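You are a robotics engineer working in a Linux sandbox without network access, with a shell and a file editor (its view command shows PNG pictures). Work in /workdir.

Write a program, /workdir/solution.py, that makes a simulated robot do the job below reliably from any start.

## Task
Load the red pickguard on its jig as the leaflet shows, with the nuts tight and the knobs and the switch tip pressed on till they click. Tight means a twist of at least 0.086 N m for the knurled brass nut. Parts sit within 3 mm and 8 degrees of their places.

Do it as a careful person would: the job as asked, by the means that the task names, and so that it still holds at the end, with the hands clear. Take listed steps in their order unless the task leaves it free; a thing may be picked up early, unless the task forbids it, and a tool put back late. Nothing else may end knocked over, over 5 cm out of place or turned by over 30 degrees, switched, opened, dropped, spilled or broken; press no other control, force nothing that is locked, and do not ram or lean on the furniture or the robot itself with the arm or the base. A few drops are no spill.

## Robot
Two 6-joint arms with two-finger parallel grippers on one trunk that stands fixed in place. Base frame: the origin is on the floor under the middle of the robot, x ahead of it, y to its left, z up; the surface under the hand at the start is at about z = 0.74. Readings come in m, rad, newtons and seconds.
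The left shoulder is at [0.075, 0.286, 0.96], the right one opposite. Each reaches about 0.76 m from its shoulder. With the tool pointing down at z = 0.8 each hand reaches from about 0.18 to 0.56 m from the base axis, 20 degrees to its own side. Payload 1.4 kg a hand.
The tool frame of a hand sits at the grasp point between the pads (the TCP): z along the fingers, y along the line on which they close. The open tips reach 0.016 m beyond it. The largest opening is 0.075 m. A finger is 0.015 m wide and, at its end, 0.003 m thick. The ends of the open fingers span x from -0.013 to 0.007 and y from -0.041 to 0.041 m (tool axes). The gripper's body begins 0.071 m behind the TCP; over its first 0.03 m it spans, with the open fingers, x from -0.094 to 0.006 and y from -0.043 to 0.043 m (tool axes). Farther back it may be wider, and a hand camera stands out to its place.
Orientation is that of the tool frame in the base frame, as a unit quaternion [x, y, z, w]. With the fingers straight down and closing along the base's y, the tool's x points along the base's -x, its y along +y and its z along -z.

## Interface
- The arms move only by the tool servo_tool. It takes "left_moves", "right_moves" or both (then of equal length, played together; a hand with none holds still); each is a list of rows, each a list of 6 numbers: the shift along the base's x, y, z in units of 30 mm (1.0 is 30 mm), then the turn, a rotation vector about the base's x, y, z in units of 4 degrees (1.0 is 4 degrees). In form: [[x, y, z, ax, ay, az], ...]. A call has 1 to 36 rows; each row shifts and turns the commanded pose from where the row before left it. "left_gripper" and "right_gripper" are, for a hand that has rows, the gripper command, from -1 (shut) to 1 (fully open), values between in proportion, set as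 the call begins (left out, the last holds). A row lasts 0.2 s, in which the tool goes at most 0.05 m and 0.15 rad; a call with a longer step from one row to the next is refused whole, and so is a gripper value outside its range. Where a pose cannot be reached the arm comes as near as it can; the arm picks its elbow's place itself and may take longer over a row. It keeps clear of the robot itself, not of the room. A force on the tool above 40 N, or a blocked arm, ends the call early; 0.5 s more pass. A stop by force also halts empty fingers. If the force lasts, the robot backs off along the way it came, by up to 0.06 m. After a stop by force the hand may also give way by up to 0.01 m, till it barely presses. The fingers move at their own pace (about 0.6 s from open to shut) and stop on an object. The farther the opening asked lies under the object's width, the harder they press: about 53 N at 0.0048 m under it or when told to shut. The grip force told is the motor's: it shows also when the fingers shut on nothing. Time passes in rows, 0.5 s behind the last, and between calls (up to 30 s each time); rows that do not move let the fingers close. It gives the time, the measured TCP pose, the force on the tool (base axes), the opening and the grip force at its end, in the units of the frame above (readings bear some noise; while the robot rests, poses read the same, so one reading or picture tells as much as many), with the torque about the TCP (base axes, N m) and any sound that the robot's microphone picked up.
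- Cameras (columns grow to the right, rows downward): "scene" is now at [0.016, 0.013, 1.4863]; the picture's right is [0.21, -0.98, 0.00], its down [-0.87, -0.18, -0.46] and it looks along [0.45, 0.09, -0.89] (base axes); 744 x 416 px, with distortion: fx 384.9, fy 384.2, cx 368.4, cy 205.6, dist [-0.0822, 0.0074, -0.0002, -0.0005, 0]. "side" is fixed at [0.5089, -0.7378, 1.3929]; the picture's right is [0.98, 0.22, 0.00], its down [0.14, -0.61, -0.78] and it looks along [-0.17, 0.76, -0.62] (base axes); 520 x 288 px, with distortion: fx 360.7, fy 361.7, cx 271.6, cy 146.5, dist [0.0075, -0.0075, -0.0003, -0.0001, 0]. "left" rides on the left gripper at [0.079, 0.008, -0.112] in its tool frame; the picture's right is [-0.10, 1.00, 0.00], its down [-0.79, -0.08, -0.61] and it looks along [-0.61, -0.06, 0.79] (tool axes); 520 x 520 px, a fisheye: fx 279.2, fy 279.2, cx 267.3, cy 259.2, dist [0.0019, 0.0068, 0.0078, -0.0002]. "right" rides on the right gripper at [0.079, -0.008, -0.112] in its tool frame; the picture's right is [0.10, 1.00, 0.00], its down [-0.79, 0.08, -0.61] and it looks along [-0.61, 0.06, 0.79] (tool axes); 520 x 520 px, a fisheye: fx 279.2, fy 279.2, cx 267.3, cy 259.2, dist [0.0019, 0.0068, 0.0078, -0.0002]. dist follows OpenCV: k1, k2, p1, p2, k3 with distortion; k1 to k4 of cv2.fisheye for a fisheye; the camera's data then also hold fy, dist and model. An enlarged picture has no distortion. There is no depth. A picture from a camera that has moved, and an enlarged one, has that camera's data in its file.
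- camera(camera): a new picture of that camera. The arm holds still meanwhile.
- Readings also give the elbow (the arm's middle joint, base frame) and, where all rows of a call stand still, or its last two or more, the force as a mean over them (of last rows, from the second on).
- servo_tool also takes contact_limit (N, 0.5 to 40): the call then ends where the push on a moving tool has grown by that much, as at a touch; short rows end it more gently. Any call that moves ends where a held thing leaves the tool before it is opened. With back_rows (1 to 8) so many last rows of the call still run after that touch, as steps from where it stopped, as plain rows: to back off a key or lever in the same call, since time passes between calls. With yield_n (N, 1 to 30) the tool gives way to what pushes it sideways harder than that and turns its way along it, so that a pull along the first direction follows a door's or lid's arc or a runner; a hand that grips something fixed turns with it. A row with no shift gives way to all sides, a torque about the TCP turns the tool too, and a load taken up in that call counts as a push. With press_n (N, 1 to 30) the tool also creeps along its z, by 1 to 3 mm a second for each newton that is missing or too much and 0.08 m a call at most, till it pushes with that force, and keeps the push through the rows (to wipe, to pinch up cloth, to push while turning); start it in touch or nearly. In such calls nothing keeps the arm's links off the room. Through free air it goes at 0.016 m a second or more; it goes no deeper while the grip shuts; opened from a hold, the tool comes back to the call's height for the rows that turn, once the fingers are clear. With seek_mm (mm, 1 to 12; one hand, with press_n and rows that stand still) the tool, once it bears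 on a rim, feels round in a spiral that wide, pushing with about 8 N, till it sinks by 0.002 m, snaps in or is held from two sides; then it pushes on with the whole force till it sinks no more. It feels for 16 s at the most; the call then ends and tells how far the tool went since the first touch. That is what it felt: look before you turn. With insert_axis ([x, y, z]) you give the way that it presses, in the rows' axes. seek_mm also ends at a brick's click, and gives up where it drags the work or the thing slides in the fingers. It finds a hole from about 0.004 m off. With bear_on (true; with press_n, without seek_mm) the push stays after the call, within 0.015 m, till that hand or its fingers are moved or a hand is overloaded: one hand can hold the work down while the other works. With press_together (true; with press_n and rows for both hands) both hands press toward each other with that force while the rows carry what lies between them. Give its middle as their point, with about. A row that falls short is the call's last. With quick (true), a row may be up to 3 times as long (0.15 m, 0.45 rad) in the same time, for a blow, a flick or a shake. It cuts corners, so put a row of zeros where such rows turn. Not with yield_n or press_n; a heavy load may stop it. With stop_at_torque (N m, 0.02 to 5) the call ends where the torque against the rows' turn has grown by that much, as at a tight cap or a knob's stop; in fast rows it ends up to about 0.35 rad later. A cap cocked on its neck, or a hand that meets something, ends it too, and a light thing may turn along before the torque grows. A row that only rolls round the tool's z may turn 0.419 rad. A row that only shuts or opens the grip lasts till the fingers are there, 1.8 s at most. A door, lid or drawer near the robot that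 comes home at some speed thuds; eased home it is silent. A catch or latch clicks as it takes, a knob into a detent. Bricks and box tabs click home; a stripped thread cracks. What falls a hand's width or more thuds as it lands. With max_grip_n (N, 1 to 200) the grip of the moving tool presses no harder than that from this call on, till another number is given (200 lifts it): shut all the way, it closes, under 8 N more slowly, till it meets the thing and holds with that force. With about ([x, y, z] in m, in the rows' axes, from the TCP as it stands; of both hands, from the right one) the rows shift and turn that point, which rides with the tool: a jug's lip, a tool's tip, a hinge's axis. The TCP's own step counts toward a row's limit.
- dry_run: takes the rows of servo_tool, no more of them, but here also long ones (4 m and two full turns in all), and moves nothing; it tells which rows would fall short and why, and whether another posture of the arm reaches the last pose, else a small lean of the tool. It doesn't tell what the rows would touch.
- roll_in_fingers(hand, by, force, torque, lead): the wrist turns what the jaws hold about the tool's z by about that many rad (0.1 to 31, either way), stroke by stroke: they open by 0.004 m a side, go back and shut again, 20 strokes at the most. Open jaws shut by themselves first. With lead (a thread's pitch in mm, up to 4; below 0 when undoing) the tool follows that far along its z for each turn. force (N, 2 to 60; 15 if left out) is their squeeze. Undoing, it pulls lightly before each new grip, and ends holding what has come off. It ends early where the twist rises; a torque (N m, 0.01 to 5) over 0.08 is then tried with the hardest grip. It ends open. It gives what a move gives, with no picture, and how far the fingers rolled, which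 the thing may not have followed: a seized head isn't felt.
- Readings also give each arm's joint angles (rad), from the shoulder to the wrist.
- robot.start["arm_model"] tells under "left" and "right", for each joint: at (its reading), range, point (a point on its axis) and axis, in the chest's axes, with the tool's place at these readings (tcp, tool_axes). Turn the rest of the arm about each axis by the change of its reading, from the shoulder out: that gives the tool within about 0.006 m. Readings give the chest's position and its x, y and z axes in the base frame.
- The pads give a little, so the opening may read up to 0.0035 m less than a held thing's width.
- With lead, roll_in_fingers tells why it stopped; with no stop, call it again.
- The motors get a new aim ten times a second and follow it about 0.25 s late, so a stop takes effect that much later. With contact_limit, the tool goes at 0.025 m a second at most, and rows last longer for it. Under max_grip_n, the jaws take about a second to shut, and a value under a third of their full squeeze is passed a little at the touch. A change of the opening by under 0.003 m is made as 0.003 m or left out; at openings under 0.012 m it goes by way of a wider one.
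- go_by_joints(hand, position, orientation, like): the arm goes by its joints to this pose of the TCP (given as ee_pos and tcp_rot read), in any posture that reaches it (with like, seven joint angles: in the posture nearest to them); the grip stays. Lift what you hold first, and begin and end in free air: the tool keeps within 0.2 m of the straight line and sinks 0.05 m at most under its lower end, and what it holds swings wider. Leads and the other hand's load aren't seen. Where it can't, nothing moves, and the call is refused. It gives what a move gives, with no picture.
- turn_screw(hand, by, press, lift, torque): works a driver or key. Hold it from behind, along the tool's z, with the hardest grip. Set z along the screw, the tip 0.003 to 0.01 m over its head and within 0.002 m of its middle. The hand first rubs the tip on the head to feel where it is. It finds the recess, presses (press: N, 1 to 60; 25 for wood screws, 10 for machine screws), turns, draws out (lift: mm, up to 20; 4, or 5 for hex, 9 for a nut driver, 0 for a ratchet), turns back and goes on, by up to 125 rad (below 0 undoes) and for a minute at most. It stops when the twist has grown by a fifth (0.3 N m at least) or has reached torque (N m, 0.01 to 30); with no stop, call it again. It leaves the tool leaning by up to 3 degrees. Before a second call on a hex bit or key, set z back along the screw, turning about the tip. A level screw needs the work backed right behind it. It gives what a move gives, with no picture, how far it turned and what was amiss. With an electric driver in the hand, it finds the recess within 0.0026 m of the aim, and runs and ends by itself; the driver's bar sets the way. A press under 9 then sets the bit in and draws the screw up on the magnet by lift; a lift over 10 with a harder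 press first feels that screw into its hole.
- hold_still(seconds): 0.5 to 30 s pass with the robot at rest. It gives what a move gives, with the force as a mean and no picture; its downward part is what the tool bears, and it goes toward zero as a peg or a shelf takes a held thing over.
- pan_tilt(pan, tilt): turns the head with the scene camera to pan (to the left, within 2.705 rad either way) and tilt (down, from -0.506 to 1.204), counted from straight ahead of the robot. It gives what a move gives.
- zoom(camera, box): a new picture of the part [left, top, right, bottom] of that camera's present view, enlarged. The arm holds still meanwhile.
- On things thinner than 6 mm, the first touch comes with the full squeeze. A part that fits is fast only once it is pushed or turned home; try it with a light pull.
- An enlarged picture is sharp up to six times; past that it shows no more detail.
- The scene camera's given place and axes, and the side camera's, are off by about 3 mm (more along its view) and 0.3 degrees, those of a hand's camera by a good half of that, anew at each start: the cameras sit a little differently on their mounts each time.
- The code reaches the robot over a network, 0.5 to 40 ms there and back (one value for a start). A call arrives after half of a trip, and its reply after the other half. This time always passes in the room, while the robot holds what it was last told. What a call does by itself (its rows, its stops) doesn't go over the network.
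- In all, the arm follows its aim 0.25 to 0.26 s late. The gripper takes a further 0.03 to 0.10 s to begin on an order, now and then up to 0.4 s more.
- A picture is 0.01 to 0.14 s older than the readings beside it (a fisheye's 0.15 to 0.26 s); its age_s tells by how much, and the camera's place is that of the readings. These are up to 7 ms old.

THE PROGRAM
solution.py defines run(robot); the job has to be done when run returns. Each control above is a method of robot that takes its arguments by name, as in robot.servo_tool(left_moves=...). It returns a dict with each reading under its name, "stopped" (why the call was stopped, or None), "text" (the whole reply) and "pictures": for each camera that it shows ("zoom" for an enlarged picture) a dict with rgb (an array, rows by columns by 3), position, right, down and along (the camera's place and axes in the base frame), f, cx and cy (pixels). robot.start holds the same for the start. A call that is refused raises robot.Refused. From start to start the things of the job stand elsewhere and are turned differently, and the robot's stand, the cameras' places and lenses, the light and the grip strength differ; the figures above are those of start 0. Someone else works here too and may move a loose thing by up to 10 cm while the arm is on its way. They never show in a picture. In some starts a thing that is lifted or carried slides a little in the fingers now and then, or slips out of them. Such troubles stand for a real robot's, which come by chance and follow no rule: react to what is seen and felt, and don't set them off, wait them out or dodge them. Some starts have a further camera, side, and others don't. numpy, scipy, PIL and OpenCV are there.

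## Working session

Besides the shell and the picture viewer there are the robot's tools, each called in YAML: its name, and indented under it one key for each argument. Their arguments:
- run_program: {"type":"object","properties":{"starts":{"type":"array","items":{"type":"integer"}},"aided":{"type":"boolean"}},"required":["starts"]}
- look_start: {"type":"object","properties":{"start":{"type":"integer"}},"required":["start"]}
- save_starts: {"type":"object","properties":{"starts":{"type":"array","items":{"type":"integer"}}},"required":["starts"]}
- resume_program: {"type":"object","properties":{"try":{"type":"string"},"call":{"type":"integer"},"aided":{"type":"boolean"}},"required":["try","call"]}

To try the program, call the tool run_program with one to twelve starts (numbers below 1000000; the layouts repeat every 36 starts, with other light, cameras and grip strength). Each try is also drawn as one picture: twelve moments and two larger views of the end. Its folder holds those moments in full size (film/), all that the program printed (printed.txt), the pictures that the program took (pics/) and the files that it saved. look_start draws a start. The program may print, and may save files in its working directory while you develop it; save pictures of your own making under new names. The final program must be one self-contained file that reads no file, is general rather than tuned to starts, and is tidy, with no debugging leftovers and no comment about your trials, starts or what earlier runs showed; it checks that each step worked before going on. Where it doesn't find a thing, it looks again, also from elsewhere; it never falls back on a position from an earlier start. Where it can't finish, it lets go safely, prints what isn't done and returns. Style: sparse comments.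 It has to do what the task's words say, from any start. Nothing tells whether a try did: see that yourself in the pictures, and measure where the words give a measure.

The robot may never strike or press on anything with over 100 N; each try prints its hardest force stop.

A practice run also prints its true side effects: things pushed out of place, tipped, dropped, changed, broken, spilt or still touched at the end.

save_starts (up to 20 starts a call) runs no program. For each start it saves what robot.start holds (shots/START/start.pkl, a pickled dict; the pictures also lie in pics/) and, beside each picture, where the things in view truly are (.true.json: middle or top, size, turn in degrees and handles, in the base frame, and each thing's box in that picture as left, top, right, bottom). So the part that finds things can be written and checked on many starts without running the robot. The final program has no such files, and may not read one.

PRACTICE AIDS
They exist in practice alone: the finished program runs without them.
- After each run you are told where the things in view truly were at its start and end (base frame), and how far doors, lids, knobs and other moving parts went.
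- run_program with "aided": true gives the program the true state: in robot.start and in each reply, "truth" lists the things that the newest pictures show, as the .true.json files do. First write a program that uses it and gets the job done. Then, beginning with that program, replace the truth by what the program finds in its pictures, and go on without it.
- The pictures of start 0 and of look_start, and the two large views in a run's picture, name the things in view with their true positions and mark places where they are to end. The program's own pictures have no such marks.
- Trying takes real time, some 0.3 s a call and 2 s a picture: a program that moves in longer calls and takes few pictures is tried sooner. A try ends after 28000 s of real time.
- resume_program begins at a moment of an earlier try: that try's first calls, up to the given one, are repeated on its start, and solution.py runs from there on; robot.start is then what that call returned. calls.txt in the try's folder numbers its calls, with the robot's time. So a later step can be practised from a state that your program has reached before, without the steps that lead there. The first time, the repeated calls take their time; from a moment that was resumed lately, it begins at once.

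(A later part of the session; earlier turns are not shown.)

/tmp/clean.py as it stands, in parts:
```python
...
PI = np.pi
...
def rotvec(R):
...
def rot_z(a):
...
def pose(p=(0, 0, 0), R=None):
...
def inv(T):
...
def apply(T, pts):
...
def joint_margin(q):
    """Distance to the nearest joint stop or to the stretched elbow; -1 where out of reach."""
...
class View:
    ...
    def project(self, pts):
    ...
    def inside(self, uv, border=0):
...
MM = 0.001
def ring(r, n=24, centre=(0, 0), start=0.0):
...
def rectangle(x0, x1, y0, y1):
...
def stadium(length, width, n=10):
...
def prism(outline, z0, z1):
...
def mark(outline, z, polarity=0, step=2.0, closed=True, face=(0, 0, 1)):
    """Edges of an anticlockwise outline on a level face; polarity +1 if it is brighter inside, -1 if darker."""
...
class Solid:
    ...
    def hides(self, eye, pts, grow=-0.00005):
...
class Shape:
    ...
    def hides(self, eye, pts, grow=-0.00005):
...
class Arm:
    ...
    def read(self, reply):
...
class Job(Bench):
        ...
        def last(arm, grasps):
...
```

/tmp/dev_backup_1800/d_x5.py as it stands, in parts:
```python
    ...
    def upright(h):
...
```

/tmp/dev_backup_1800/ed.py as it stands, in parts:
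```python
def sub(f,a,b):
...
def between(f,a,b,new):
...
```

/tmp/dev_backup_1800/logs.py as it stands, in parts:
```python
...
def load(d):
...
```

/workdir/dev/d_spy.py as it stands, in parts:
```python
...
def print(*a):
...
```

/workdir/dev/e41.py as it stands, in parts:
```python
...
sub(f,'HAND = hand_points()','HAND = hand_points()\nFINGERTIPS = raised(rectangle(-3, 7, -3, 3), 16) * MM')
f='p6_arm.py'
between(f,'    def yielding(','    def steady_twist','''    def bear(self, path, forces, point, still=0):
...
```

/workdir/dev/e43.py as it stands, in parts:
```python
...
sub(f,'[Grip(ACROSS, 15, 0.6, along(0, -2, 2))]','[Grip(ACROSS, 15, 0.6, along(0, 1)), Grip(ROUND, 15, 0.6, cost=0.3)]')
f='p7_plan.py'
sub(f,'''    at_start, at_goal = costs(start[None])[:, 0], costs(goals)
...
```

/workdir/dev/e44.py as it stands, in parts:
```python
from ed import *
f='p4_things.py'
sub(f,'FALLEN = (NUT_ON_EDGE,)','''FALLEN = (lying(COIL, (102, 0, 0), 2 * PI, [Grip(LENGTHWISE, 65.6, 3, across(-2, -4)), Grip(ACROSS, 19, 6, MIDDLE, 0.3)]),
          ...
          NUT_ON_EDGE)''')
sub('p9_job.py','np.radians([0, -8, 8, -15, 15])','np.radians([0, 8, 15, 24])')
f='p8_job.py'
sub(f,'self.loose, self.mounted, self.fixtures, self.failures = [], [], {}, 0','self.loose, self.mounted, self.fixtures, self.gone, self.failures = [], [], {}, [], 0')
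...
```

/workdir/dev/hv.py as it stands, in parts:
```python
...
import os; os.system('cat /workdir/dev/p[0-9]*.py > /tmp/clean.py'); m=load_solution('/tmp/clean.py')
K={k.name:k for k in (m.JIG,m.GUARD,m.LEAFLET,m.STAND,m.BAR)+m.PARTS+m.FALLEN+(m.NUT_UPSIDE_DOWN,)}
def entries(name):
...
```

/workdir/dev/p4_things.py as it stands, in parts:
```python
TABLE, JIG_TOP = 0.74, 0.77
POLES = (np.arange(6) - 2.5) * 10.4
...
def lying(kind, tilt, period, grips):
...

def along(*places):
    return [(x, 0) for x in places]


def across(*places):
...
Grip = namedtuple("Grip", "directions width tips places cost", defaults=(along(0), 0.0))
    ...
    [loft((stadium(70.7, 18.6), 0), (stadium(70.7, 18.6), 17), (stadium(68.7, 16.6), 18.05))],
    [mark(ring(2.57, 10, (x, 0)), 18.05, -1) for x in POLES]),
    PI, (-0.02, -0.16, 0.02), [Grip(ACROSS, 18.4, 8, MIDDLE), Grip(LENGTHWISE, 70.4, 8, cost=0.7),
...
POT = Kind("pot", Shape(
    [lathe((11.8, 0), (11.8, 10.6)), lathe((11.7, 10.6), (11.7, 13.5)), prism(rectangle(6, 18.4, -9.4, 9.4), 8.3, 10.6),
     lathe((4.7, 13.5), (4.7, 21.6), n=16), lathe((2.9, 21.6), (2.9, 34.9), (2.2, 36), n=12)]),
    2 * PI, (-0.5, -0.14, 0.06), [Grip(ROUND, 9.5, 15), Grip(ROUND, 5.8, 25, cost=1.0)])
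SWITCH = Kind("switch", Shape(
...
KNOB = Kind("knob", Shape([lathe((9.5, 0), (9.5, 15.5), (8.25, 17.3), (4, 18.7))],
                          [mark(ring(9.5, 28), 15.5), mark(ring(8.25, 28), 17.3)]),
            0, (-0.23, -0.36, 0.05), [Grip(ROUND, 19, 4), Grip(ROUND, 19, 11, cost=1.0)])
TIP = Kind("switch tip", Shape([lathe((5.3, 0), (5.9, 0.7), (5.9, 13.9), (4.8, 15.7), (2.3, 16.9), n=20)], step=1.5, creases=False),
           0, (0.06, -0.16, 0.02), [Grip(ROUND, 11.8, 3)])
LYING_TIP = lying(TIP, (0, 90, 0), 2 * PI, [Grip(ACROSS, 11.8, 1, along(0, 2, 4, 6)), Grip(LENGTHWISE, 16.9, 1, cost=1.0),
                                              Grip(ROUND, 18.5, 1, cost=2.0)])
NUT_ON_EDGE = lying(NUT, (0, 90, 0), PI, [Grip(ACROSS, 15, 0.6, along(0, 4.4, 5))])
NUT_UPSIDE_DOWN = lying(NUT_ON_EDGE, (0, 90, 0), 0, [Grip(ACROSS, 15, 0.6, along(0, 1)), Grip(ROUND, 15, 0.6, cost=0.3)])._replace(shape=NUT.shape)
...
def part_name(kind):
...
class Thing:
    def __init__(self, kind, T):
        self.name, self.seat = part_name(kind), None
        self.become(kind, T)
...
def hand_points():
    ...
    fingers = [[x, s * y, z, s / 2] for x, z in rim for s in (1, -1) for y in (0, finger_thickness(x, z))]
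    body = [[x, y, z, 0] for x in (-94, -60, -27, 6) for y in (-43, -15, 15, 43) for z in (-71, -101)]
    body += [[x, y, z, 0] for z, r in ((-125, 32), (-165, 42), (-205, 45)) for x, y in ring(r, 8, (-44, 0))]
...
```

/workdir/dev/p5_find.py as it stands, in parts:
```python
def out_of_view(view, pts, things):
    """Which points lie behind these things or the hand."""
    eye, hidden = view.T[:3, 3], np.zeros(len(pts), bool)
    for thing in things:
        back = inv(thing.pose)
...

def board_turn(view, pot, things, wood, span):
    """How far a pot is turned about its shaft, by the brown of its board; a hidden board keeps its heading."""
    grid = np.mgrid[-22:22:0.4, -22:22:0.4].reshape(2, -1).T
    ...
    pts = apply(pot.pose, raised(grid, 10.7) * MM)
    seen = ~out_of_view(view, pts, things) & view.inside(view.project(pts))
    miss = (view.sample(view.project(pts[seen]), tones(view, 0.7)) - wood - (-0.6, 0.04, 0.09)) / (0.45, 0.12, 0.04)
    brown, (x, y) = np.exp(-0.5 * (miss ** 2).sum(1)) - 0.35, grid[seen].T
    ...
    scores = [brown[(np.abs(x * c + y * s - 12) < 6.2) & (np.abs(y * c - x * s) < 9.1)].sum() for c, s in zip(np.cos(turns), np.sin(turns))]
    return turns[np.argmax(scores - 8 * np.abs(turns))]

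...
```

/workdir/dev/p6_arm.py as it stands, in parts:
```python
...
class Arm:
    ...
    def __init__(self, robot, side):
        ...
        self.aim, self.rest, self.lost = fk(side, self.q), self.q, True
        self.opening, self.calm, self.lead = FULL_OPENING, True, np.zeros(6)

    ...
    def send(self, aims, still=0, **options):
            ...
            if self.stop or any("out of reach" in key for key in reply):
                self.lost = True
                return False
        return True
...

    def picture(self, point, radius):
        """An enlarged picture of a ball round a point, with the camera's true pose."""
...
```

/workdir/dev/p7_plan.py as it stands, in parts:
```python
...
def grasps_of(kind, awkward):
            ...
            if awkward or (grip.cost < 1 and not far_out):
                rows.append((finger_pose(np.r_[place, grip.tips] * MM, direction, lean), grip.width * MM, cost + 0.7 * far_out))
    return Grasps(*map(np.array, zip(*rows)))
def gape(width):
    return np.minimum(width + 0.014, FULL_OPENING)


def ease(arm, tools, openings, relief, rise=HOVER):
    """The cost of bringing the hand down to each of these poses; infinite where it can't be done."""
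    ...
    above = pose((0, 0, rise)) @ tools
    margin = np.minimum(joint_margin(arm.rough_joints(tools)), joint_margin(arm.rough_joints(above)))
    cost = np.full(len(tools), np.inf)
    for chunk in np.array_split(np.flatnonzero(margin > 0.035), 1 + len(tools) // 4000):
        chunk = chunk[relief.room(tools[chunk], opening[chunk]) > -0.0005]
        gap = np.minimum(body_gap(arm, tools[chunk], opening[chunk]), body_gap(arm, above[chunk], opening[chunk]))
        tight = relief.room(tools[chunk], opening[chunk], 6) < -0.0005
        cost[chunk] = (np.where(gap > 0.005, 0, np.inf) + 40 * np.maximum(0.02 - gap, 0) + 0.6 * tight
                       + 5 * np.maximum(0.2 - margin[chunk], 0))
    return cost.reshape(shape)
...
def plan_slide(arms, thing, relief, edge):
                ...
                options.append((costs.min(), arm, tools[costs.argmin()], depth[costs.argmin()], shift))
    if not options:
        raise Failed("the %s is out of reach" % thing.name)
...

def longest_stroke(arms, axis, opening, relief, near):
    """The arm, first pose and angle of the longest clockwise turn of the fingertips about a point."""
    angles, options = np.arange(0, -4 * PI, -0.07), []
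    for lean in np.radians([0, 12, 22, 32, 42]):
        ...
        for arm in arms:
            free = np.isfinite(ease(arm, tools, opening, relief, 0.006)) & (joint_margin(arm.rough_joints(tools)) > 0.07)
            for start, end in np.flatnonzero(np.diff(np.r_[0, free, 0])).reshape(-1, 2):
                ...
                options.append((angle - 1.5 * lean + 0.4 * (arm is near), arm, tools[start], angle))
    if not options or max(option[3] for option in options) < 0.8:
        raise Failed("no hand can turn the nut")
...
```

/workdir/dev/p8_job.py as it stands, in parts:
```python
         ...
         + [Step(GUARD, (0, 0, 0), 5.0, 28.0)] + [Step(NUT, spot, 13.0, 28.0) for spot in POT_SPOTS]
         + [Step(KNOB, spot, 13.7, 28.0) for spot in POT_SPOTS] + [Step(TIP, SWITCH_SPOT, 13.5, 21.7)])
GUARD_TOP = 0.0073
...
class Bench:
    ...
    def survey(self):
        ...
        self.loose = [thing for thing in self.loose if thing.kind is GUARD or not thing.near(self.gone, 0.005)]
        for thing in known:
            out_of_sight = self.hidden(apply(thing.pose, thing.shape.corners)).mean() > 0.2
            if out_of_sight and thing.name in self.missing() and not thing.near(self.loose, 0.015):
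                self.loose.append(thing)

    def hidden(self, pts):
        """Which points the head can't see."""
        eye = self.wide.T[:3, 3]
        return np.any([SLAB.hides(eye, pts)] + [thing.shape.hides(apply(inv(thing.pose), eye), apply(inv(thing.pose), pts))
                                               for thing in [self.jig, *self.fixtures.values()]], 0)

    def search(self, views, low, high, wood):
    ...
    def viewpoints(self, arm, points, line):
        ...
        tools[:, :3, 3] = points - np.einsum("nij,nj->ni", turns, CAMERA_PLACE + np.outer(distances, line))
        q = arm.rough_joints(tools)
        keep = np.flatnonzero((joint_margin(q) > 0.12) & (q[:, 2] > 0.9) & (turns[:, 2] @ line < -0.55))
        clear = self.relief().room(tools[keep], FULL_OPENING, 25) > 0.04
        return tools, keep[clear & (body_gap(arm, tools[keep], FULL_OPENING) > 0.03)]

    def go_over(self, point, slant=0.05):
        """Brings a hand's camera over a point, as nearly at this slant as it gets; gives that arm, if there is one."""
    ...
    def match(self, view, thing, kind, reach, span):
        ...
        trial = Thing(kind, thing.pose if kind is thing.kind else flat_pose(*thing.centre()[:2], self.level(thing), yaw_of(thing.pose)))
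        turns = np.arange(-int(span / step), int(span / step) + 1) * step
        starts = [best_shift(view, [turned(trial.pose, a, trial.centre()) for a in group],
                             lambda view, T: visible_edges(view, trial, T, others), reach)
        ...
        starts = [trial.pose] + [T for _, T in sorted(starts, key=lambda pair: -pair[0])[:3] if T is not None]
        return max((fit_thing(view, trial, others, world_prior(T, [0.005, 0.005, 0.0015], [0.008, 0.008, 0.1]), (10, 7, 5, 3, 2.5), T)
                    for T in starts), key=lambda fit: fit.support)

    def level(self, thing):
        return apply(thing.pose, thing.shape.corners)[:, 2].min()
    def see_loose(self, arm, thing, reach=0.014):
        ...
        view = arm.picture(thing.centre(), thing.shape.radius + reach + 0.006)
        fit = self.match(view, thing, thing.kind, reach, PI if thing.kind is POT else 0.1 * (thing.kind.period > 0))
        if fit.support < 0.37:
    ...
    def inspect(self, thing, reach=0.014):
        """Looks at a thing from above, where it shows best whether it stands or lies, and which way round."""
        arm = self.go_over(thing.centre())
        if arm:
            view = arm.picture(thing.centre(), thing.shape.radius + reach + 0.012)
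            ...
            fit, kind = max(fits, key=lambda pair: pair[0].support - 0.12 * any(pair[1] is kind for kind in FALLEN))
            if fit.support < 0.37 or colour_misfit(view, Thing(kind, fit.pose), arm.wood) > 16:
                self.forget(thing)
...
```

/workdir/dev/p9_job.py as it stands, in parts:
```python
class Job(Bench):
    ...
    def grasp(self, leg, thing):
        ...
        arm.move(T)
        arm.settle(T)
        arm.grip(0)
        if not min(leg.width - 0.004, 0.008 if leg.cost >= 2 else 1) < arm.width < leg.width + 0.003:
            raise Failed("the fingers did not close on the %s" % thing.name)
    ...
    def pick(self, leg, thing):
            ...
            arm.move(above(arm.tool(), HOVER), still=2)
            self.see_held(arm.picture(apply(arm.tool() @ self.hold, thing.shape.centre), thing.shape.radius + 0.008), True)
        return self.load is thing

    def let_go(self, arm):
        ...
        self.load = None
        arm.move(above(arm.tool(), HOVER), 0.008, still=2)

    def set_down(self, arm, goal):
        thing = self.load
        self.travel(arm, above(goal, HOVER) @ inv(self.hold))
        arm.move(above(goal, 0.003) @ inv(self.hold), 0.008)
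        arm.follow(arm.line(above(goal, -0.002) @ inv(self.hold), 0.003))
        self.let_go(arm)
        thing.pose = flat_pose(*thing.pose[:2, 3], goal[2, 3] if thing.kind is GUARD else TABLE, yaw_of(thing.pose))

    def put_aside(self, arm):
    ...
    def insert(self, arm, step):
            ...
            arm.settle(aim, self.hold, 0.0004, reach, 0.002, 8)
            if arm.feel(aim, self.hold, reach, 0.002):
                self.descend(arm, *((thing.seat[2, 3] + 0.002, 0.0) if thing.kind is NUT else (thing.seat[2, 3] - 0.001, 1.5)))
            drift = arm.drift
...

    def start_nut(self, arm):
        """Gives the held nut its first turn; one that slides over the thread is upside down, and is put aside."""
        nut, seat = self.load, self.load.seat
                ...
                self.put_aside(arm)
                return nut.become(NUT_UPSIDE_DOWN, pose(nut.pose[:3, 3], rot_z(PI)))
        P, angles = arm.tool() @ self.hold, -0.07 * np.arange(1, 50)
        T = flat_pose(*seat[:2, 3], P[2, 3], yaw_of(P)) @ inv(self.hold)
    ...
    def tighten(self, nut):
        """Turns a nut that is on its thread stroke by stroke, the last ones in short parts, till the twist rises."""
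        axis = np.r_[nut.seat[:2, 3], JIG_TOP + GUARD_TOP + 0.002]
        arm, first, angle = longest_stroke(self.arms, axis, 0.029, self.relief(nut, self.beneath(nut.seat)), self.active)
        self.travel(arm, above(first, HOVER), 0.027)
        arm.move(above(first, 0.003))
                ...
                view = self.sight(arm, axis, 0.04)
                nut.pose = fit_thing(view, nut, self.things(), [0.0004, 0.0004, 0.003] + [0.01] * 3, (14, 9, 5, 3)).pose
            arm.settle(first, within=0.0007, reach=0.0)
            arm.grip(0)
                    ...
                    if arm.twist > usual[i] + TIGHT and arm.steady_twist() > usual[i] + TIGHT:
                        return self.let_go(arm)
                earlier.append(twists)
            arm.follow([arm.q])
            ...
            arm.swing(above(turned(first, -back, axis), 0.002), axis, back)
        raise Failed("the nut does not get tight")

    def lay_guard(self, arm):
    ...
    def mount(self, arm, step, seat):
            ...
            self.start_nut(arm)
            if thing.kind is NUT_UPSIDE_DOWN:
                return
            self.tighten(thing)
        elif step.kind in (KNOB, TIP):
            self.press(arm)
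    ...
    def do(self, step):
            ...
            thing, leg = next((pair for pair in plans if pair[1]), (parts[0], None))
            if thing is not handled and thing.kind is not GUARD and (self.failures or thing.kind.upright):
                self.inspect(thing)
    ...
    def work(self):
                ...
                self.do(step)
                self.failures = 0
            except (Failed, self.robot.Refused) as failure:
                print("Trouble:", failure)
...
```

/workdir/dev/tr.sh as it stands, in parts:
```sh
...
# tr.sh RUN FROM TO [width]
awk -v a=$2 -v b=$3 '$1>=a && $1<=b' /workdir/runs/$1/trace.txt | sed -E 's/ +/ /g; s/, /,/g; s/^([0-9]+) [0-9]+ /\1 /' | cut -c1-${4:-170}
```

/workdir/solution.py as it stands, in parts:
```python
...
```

View /workdir/pics/a.png

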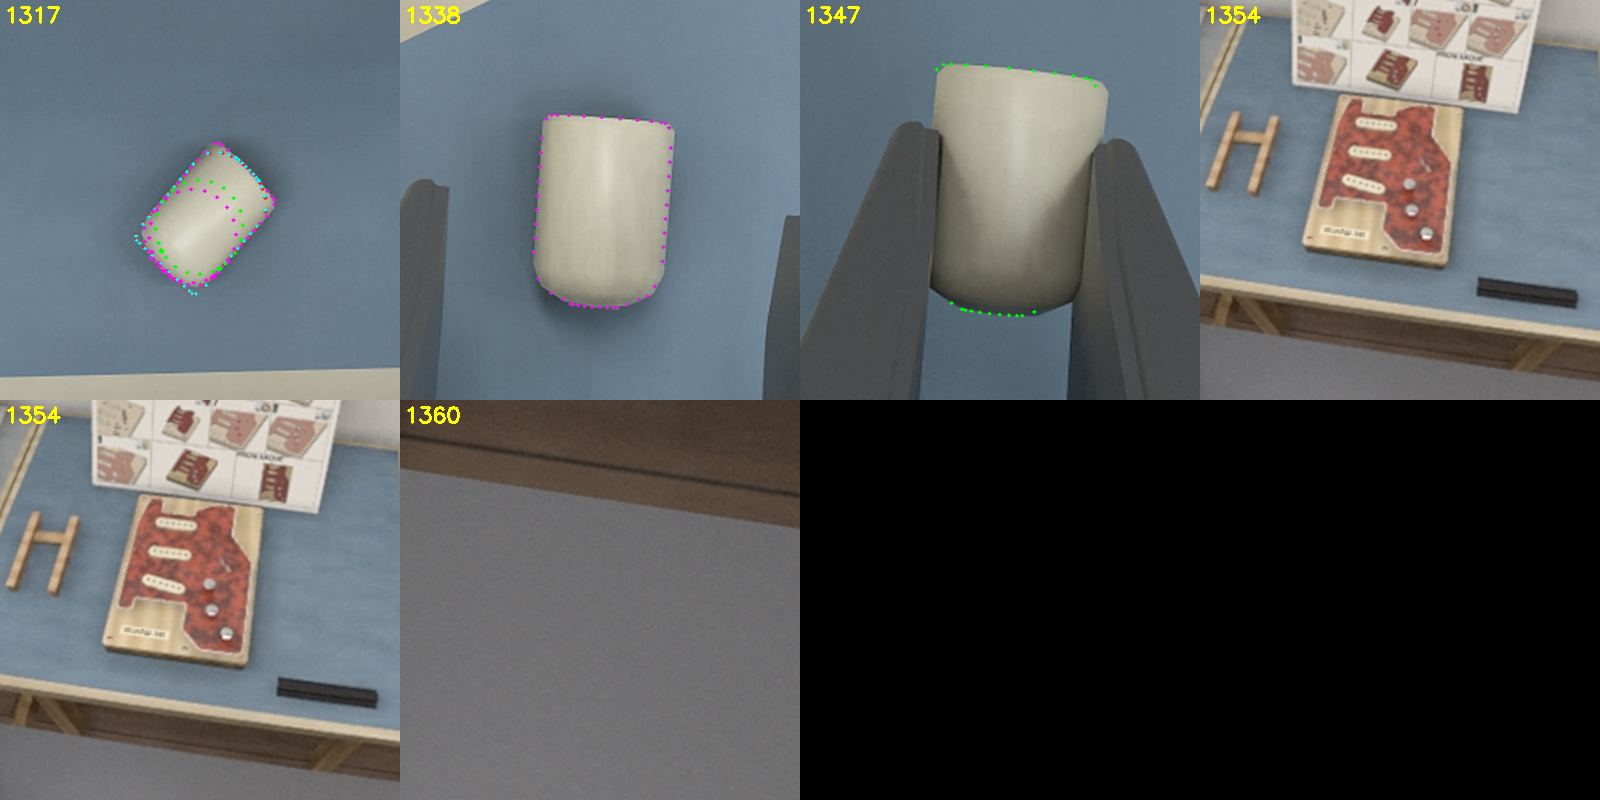

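```bash
cd /workdir/runs; python - <<'E'
import glob,re,pickle
for f in sorted(glob.glob('0[23]*/trace.txt')):
    L=open(f).read().split('\n'); last=None; d=None
    for i,l in enumerate(L):
        if 'PICK' in l: last=l
        if ('left the tool' in l or 'thud' in l or 'has slipped' in l) and 'PRINT' not in l and last:
            n=int(l.split()[0]); d=d or pickle.load(open(f[:-9]+'log.pkl','rb')); r=d['log'][n-1-d['n0']][2]; s='left' if ' left ' in last else 'right'
            nxt=next((k for k in L[i:i+80] if ' inspect ' in k or 'PICK' in k or 'RESUMED' in k),'')
            print(f[:11],n,re.sub(r'\[.*?\] ','',last.split('PICK')[1])[:44],'since',n-int(last.split()[0]),'thud' if 'thud' in l else '',r.get(s+'_ee_pos'),'->',' '.join(nxt.split()[2:])[:64])
E
```

```text
030_start0/ 123  coil left w 14.0 lean 42 final since 8  [0.2869, -0.3043, 0.8126] -> PICK coil left [295.9, -288.8, 740.0] w 14.0 lean 42 final
030_start12 180  cover right w 18.4 lean 42 final since 9  [0.5344, -0.1406, 0.821] -> PICK cover right [524.3, -174.1, 740.0] w 18.4 lean 42 final
036_start36 359  pot right w 9.5 lean -0 final since 9  [0.4033, -0.1746, 0.821] -> inspect (3) pot [414.2, -242.4, 739.3] -136
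036_start42 1860  switch tip left w 11.8 lean 12 final since 275  [0.2338, 0.328, 0.7916] -> inspect (2) switch tip [235.5, 314.4, 740.4] -119
036_start44 1348  lying switch tip right w 11.8 lean -30 fina since 12 thud [0.3317, -0.1278, 0.8823] -> inspect (2) switch tip [469.2, -274.6, 740.3] 139
036_start48 549  pot right w 9.5 lean -0 final since 245  [0.3428, -0.1721, 0.8128] -> inspect (2) pot [322.0, -143.6, 738.4] -117
```

```bash
cd /workdir/dev; grep -n "inspect.*cover\|PICK cover" /workdir/runs/036_start38/trace.txt | cut -c1-110 | head -8; n=$(grep "inspect.*cover" /workdir/runs/036_start38/trace.txt | sed -n 1,3p | cut -d' ' -f1 | sed 's/^/036_start38:/'); python crop.py 500 0.8 0 $n
```

```text
137:163 269 PICK cover left [400.2, -188.6, 740.0] w 18.4 lean 50 final
170:199 328 PICK cover right [538.7, -183.4, 740.0] w 18.4 lean 42 via [426.8, -22.9]
182:216 364 PICK cover left [426.5, -23.7, 740.0] w 18.4 lean 12 final
232:255 454    inspect (3) cover [693.5, -93.9, 740.2] 67
234:255 454 PICK cover right [693.5, -93.9, 740.2] w 26.0 lean 55 via [426.8, -22.9]
259:280 510    inspect (3) cover [568.7, -103.8, 741.7] 0
260:280 510 PICK cover right [568.7, -103.8, 741.7] w 18.4 lean 42 final
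406:555 752    inspect (3) cover [498.0, -160.6, 741.9] -1
```

View /workdir/pics/a.png

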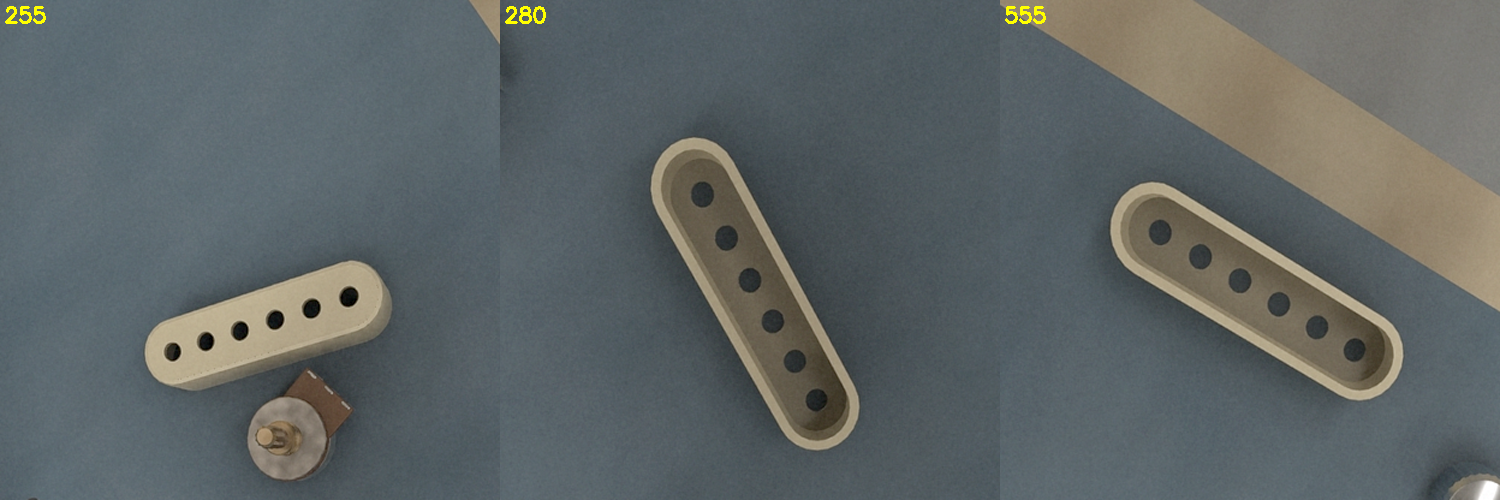

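```bash
cd /workdir/dev; for s in 36 37 38 42 44 47 48 51 52 53; do grep " inspect " /workdir/runs/036_start$s/trace.txt | sed -E 's/.*\) (lying )*//; s/ \[.*//' | sort -u | grep -v pot | while read k; do echo "036_start$s|$k"; done; done > /tmp/jobs.txt; cat /tmp/jobs.txt | tr '\n' ';'; (cat /tmp/jobs.txt | xargs -d '\n' -P 2 -I{} bash -c 'IFS="|" read r k <<< "{}"; python harvest.py $r "$k"' > /tmp/harv.txt 2>&1 &) ; cat ed.py
```

```text
036_start37|coil;036_start37|switch tip;036_start38|cover;036_start42|cover;036_start42|switch tip;036_start44|coil;036_start44|nut;036_start44|switch tip;036_start47|coil;036_start47|switch tip;036_start51|cover;036_start52|coil;036_start52|switch tip;036_start53|coil;036_start53|cover;036_start53|nut;036_start53|switch tip;def sub(f,a,b):
    s=open(f).read(); assert s.count(a)==1,(f,a,s.count(a)); open(f,'w').write(s.replace(a,b))
def between(f,a,b,new):
    s=open(f).read(); i=s.index(a); j=s.index(b,i) if b else len(s); open(f,'w').write(s[:i]+new+s[j:])
```

```bash
cd /workdir/dev; git -C /workdir/dev status >/dev/null 2>&1 || (mkdir -p old && cp p*.py old/); cat > e1.py <<'E'
from ed import *
f='p4_things.py'
sub(f,'''    [mark(ring(2.57, 10, (x, 0)), 18.05, -1) for x in POLES]),''','''    [mark(ring(2.57, 10, (x, 0)), 18.05, -1) for x in POLES] + [hollow(stadium(66.4, 14.3))]),''')
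sub(f,'''def along(*places):''','''def hollow(outline):
    return mark(outline, 0, -1, face=(0, 0, -1))


def along(*places):''')
sub(f,"prism(rectangle(6, 18.4, -9.4, 9.4), 8.3, 10.6)","prism(rectangle(6, 18.2, -9.1, 9.1), 8.3, 10.6)")
sub(f,"[Grip(ROUND, 9.5, 15), Grip(ROUND, 5.8, 25, cost=1.0)])","[Grip(ROUND[12:], 9.5, 15.3), Grip(ROUND[:12], 9.5, 15.3, cost=0.5), Grip(ROUND, 5.8, 25, cost=1.0)])")
sub(f,"mark(ring(8.25, 28), 17.3)]),","mark(ring(8.25, 28), 17.3), hollow(ring(3.2, 14))]),")
sub(f,"(2.3, 16.9), n=20)], step=1.5, creases=False),","(2.3, 16.9), n=20)],\n                                 [hollow(ring(1.7, 10)), hollow(ring(2.5, 10))], step=1.5, creases=False),")
between(f,"NUT_ON_EDGE = lying","SHINY =",'''LYING_COIL = lying(COIL, (102, 0, 0), 2 * PI, [Grip(LENGTHWISE, 65.6, 3, across(-2, -4)), Grip(ACROSS, 19, 6, MIDDLE, 0.3)])
LYING_COVER = lying(COVER, (90, 0, 0), 2 * PI, [Grip(LENGTHWISE, 70.4, 3, across(0, -3)), Grip(ACROSS, 18, 8, MIDDLE, 0.3)])
LYING_KNOB = lying(KNOB, (0, 90, 0), 2 * PI, [Grip(ACROSS, 19, 3, along(0, 2, 4)), Grip(LENGTHWISE, 18.7, 4, cost=1.0)])
NUT_ON_EDGE = lying(NUT, (0, 90, 0), PI, [Grip(ACROSS, 15, 0.6, along(0, 4.4, 5))])
NUT_UPSIDE_DOWN = lying(NUT_ON_EDGE, (0, 90, 0), 0, [Grip(ACROSS, 15, 0.6, along(0, 1)), Grip(ROUND, 15, 0.6, cost=0.3)])._replace(shape=NUT.shape)
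PARTS = (COIL, COVER, SWITCH, POT, KNOB, NUT, LYING_TIP, TIP)
FALLEN = (LYING_COIL, LYING_COVER, LYING_KNOB, NUT_ON_EDGE,
          lying(SWITCH, (90, 0, 0), 2 * PI, [Grip(LENGTHWISE, 39.7, 1, across(10, 13))]),
          lying(POT, (88.9, 14.1, 0), 2 * PI, [Grip((9, 189), 9.5, 8, [(-3, -1.5)])]),
          lying(POT, (-88.9, 14.1, 0), 2 * PI, [Grip((171, 351), 9.5, 8, [(-3, 1.5)])])._replace(name="pot on its other side"))
OVERTURNED = (lying(LYING_COIL, (78, 0, 0), PI, [Grip(LENGTHWISE, 65.6, 3), Grip(ACROSS, 21, 12, MIDDLE, 0.3)]),
              lying(LYING_COVER, (90, 0, 0), PI, [Grip(LENGTHWISE, 70.4, 3), Grip(ACROSS, 18.4, 8, MIDDLE, 0.3)]),
              lying(LYING_KNOB, (0, 90, 0), 0, [Grip(ACROSS, 19, 5), Grip(ROUND, 19, 5, cost=0.3)]),
              lying(LYING_TIP, (0, 90, 0), 0, [Grip(ACROSS, 11.8, 5), Grip(ROUND, 11.8, 5, cost=0.3)]))
''')
sub(f,"self.name, self.seat = part_name(kind), None","self.name, self.seat, self.unsure = part_name(kind), None, bool(kind.upright)")
sub(f,"for y in (-43, -15, 15, 43) for z in (-71, -101)]","for y in np.array([-43, -15, 15, 43]) * (1.3 if x > -90 else 1)\n            for z in (-71, -101)]")
f='p5_find.py'
sub(f,'''    """Which points lie behind these things or the hand."""
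    eye, hidden = view.T[:3, 3], np.zeros(len(pts), bool)
''','''    """Which points lie behind these things or the robot."""
    eye = view.T[:3, 3]
    hidden = SLAB.hides(eye, pts)
''')
sub(f,"def board_turn(view, pot, things, wood, span):\n    \"\"\"How far a pot is turned about its shaft, by the brown of its board; a hidden board keeps its heading.\"\"\"","def by_its_board(view, pot, things, span):\n    \"\"\"A pot's pose, turned about the shaft to where the brown of its board shows; a hidden board keeps its heading.\"\"\"")
sub(f,"    seen = ~out_of_view(view, pts, things) & view.inside(view.project(pts))\n","    seen = ~out_of_view(view, pts, [pot] + things) & view.inside(view.project(pts))\n    if not seen.any():\n        return pot.pose\n")
sub(f,"- wood - (-0.6","- view.arm.wood - (-0.6")
sub(f,"    return turns[np.argmax(scores - 8 * np.abs(turns))]","    return pot.pose @ pose(R=rot_z(turns[np.argmax(scores - 8 * np.abs(turns))]))")
f='p6_arm.py'
sub(f,"self.opening, self.calm, self.lead = FULL_OPENING, True, np.zeros(6)","self.opening, self.calm, self.lead, self.wary = FULL_OPENING, True, np.zeros(6), 0.0")
sub(f,'''                self.lost = True
                return False''','''                self.lost, self.wary = True, self.wary + 0.006 * ("robot's body" in reply["text"])
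                return False''')
sub(f,'''    def picture(self''','''    def shut(self):
        """Closes gently first, so that a part that is met askew isn't flung away."""
        self.grip(0, max_grip_n=7)
        self.grip(0, max_grip_n=200)

    def picture(self''')
f='p7_plan.py'
sub(f,'''                rows.append((finger_pose(np.r_[place, grip.tips] * MM, direction, lean),''','''                heel = 7 * max(-np.sin(lean), 0) * (kind is POT)
                rows.append((finger_pose(np.r_[place, grip.tips + heel] * MM, direction, lean),''')
sub(f,"np.minimum(width + 0.014, FULL_OPENING)","np.minimum(width + np.minimum(0.005 + width / 2, 0.014), FULL_OPENING)")
sub(f,'''    margin = np.minimum(joint_margin(arm.rough_joints(tools)), joint_margin(arm.rough_joints(above)))
''','''    q = arm.rough_joints(tools)
    margin = np.minimum(joint_margin(q), joint_margin(arm.rough_joints(above)))
''')
sub(f,"body_gap(arm, above[chunk], opening[chunk]))\n","body_gap(arm, above[chunk], opening[chunk])) - arm.wary\n")
sub(f,"+ 5 * np.maximum(0.2 - margin[chunk], 0))","+ 5 * np.maximum(0.2 - margin[chunk], 0) + 2 * stretch(q[chunk]))")
sub(f,'''def ease(arm''','''def stretch(q):
    """How near the elbow is to straight, where small moves come out badly."""
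    return np.maximum(1.0 - q[..., 2], 0)


def ease(arm''')
sub(f,"def longest_stroke(arms, axis, opening, relief, near):","def longest_stroke(arms, axis, opening, relief, near, failures):")
sub(f,"angles, options = np.arange(0, -4 * PI, -0.07), []","angles, options, rng = np.arange(0, -4 * PI, -0.07), [], np.random.default_rng(failures)")
between(f,"            free = np.isfinite(ease(arm, tools, opening, relief, 0.006))","    if not options or max(option[3]",'''            q = arm.rough_joints(tools)
            free = np.isfinite(ease(arm, tools, opening, relief, 0.006)) & (joint_margin(q) > 0.07)
            for start, end in np.flatnonzero(np.diff(np.r_[0, free, 0])).reshape(-1, 2):
                merit = 0.4 * (arm is near) - 1.5 * lean + rng.uniform(0, 0.5 * failures) - angles[end - 1]
                options += [(merit + angles[i] - 10 * stretch(q[i]), arm, tools[i], angles[i] - angles[end - 1]) for i in range(start, end - 12)]
''')
sub(f,"    if not options or max(option[3] for option in options) < 0.8:","    if not options:")
f='p8_job.py'
sub(f,"13.5, 21.7)])","13.5, 23.5)])")
between(f,"        for thing in known:\n","    def hidden(",'''        for thing in known:
            twin = next((other for other in self.loose if other.name == thing.name and thing.near([other], 0.004)), None)
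            if twin and thing.kind is NUT_UPSIDE_DOWN:
                twin.become(thing.kind, thing.pose)
            out_of_sight = thing.seat is not None or self.hidden(apply(thing.pose, thing.shape.corners)).mean() > 0.2
            if out_of_sight and thing.name in self.missing() and not thing.near(self.loose, 0.015):
                self.loose.append(thing)
        for thing in self.loose if known else ():
            thing.unsure = not thing.near([old for old in known if old.kind is thing.kind and not old.unsure], 0.004)

''')
sub(f,'''        turns = np.arange(-int(span / step), int(span / step) + 1) * step
''','''        turns = np.arange(-int(span / step), int(span / step) + 1) * step if kind is not POT else [0]
''')
between(f,"        return max((fit_thing(view, trial, others, world_prior(T, [0.005, 0.005, 0.0015]","    def level(",'''        fit = max((fit_thing(view, trial, others, world_prior(T, [0.005, 0.005, 0.0015], [0.008, 0.008, 0.1]), (10, 7, 5, 3, 2.5), T)
                   for T in starts), key=lambda fit: fit.support)
        if kind is POT:
            trial.pose = by_its_board(view, Thing(POT, fit.pose), others, PI)
            return fit_thing(view, trial, others, world_prior(trial.pose, [0.001] * 3, [0.008, 0.008, 0.02]), (4, 3, 2.5))
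        return fit

''')
sub(f,"PI if thing.kind is POT else 0.1 * (thing.kind.period > 0))","0.1 * (thing.kind.period > 0))")
between(f,"        arm = self.go_over(thing.centre())\n","            if fit.support < 0.37 or colour",'''        thing.unsure = False
        if arm := self.go_over(thing.centre()):
            view = arm.picture(thing.centre(), thing.shape.radius + reach + 0.012)
            kinds = [thing.kind] + [kind for kind in PARTS + FALLEN + OVERTURNED if part_name(kind) == thing.name and kind.shape is not thing.shape]
            fits = [(self.match(view, thing, kind, reach, kind.period / 2), kind) for kind in kinds]
            fair = 0.7 * max(fit.support for fit, _ in fits)
            fit, kind = max(fits, key=lambda pair: (pair[0].support - fair) * pair[0].count)
''')
f='p9_job.py'
sub(f,'''        arm.settle(T)
        arm.grip(0)
''','''        arm.settle(T)
        arm.shut()
''')
sub(f,'''            self.see_held(arm.picture(apply(arm.tool() @ self.hold, thing.shape.centre), thing.shape.radius + 0.008), True)
''','''            view = arm.picture(apply(arm.tool() @ self.hold, thing.shape.centre), thing.shape.radius + 0.008)
            self.see_held(view, True)
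            if thing.kind is POT:
                self.hold = inv(view.tool) @ by_its_board(view, thing, [], 0.4)
''')
between(f,"            if arm.feel(aim, self.hold, reach, 0.002):\n","    def start_nut(",'''            if arm.feel(aim, self.hold, reach, 0.002) or thing.kind is TIP:
                self.sink(arm)
            drift = arm.drift
            self.sight(arm, goal[:3, 3], radius)
            if thing.kind is not NUT:
                arm.drift = drift
            sunk = goal[2, 3] - thing.pose[2, 3]
            if sunk > min(0.6 * depth, depth - 0.0035) or self.clicked():
                return
        raise Failed("the %s does not go into its place" % thing.name)

    def sink(self, arm):
        """Takes a part that has found its way on down. The tip needs a push; a pot is turned to and fro till its lugs go in."""
        kind, level, point = self.load.kind, self.load.seat[2, 3], self.hold[:3, 3]
        if kind is TIP:
            return self.push(arm, (4, 8, 12))
        self.descend(arm, *((level + 0.002, 0.0) if kind is NUT else (level - 0.001, 1.5)))
        T = above(arm.tool(), -0.002)
        for angle in (0.04, 0.08, -0.04, -0.08, -0.12, -0.16, 0.12, 0.16):
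            if kind is POT and (arm.tool() @ self.hold)[2, 3] > level + 0.003:
                arm.bear(arm.line(turned(T, angle, apply(T, point))), 2.0, point, 1)

    def clicked(self):
        return any(word in arm.heard for arm in self.arms for word in ("snap", "click"))

    def push(self, arm, forces):
        for force in forces:
            if not self.clicked():
                self.descend(arm, (arm.tool() @ self.hold)[2, 3] - 0.002, force)

    def press(self, arm):
        """Pushes the held part on, harder and harder, till it clicks."""
        self.push(arm, (5, 9, 13, 17, 21, 25 + 2 * self.failures))
        self.let_go(arm)
        if not self.clicked():
            raise Failed("the %s does not click" % self.started.name)

''')
between(f,'        """Gives the held nut its first turn;',"        P, angles = ",'''        """Sets the held nut on its thread and gives it its first turn."""
        nut, seat = self.load, self.load.seat
        arm.feel(above(seat, -0.002), self.hold, 0.0, 0.002, 6)
''')
sub(f,"self.relief(nut, self.beneath(nut.seat)), self.active)","self.relief(nut, self.beneath(nut.seat)), self.active, self.failures)")
sub(f,'''till the twist rises."""
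        axis''','''till the twist rises.

        Tells whether it did. A nut that lies on the pickguard and still turns freely is upside down."""
        axis''')
sub(f,'''                nut.pose = fit_thing(view, nut, self.things(), [0.0004, 0.0004, 0.003] + [0.01] * 3, (14, 9, 5, 3)).pose
''','''                fits = [fit_thing(view, nut, self.things(), [0.0004, 0.0004, 0.0015] + [0.01] * 3, (9, 5, 3), above(nut.seat, h))
                        for h in (0, -0.003, -0.0057)]
                nut.pose = max(fits, key=lambda fit: fit.support).pose
''')
sub(f,'''                        return self.let_go(arm)
''','''                        self.let_go(arm)
                        return True
''')
sub(f,'''        raise Failed("the nut does not get tight")
''','''        arm.move(above(arm.tool(), HOVER), 0.008, still=2)
        self.started = None
        if nut.pose[2, 3] < JIG_TOP + GUARD_TOP + 0.002:
            nut.become(NUT_UPSIDE_DOWN, pose(nut.pose[:3, 3]))
        return False
''')
sub(f,'''            if thing.kind is NUT_UPSIDE_DOWN:
                return
            self.tighten(thing)
''','''            if not self.tighten(thing):
                return
''')
sub(f,'''            self.tighten(thing)
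        elif on_post''','''            if not self.tighten(thing):
                return
        elif on_post''')
sub(f,"(self.failures or thing.kind.upright):","(self.failures or thing.unsure):")
sub(f,'''                self.failures = 0
''','''                self.failures = self.arms[0].wary = self.arms[1].wary = 0
''')
E
python e1.py; sed -i 's/^KINDS = .*/KINDS = (JIG, GUARD, LEAFLET, STAND, BAR) + PARTS + FALLEN + OVERTURNED + (NUT_UPSIDE_DOWN,)/' d_log.py; sed -i 's/m.PARTS+m.FALLEN+/m.PARTS+m.FALLEN+m.OVERTURNED+/' hv.py; cat /tmp/harv.txt | tail -c 600
```

```text
036_start37 18; 036_start37 43; 036_start42 19; 036_start38 159; 036_start44 19; 036_start44 16; 
```

```bash
cd /workdir/dev; python - <<'E'
from ed import *
sub('p9_job.py',"nut.become(NUT_UPSIDE_DOWN, pose(nut.pose[:3, 3]))","nut.become(NUT_UPSIDE_DOWN, pose(nut.pose[:3, 3], rot_z(PI)))")
sub('p7_plan.py',"                heel = 7","                # Leaning back, the heels of the pads would catch a pot's body.\n                heel = 7")
E
cat > t56.py <<'E'
from hv import *
np.set_printoptions(precision=1,suppress=True,linewidth=200)
for k in m.FALLEN[-2:]: print(k.name,m.apply(k.rest,np.array([[0,0,0],[0,0,17.5],[0,0,19],[0,0,36],[18,9,9],[18,-9,9]])*1e-3)*1e3, m.rotvec(k.rest[:3,:3]))
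for k in m.OVERTURNED:
    T=k.rest@k.upright.rest; print(k.name,T[:3,:3].diagonal(),T[:3,3]*1e3,k.shape.corners.min(0)*1e3,k.shape.corners.max(0)*1e3)
E
python t56.py; cat /tmp/harv.txt | tail -c 600
```

```text
lying pot [[ -4.6  17.   11.8]
 [ -1.9  -0.3  11.8]
 [ -1.6  -1.7  11.8]
 [  1.  -18.5  11.8]
 [ 15.8  11.1  17.9]
 [ 13.   10.7   0.1]] [1.6 0.2 0. ]
pot on its other side [[ -4.6 -17.   11.8]
 [ -1.9   0.3  11.8]
 [ -1.6   1.7  11.8]
 [  1.   18.5  11.8]
 [ 13.  -10.7   0.1]
 [ 15.8 -11.1  17.9]] [-1.6  0.2  0. ]
lying lying coil [ 1. -1. -1.] [ 0. -0. 18.] [-42.  -10.5   0. ] [42.  10.5 18. ]
lying lying cover [ 1. -1. -1.] [ 0.   0.  18.1] [-35.4  -9.3   0. ] [35.4  9.3 18.1]
lying lying knob [-1.  1. -1.] [-0.   0.  18.7] [-9.5 -9.5  0. ] [ 9.5  9.5 18.7]
lying lying switch tip [-1.  1. -1.] [-0.   0.  16.9] [-5.9 -5.9  0. ] [ 5.9  5.9 16.9]
036_start37 18; 036_start37 43; 036_start42 19; 036_start38 159; 036_start44 19; 036_start44 16; 036_start44 29; 036_start47 20; 036_start42 154; 
```

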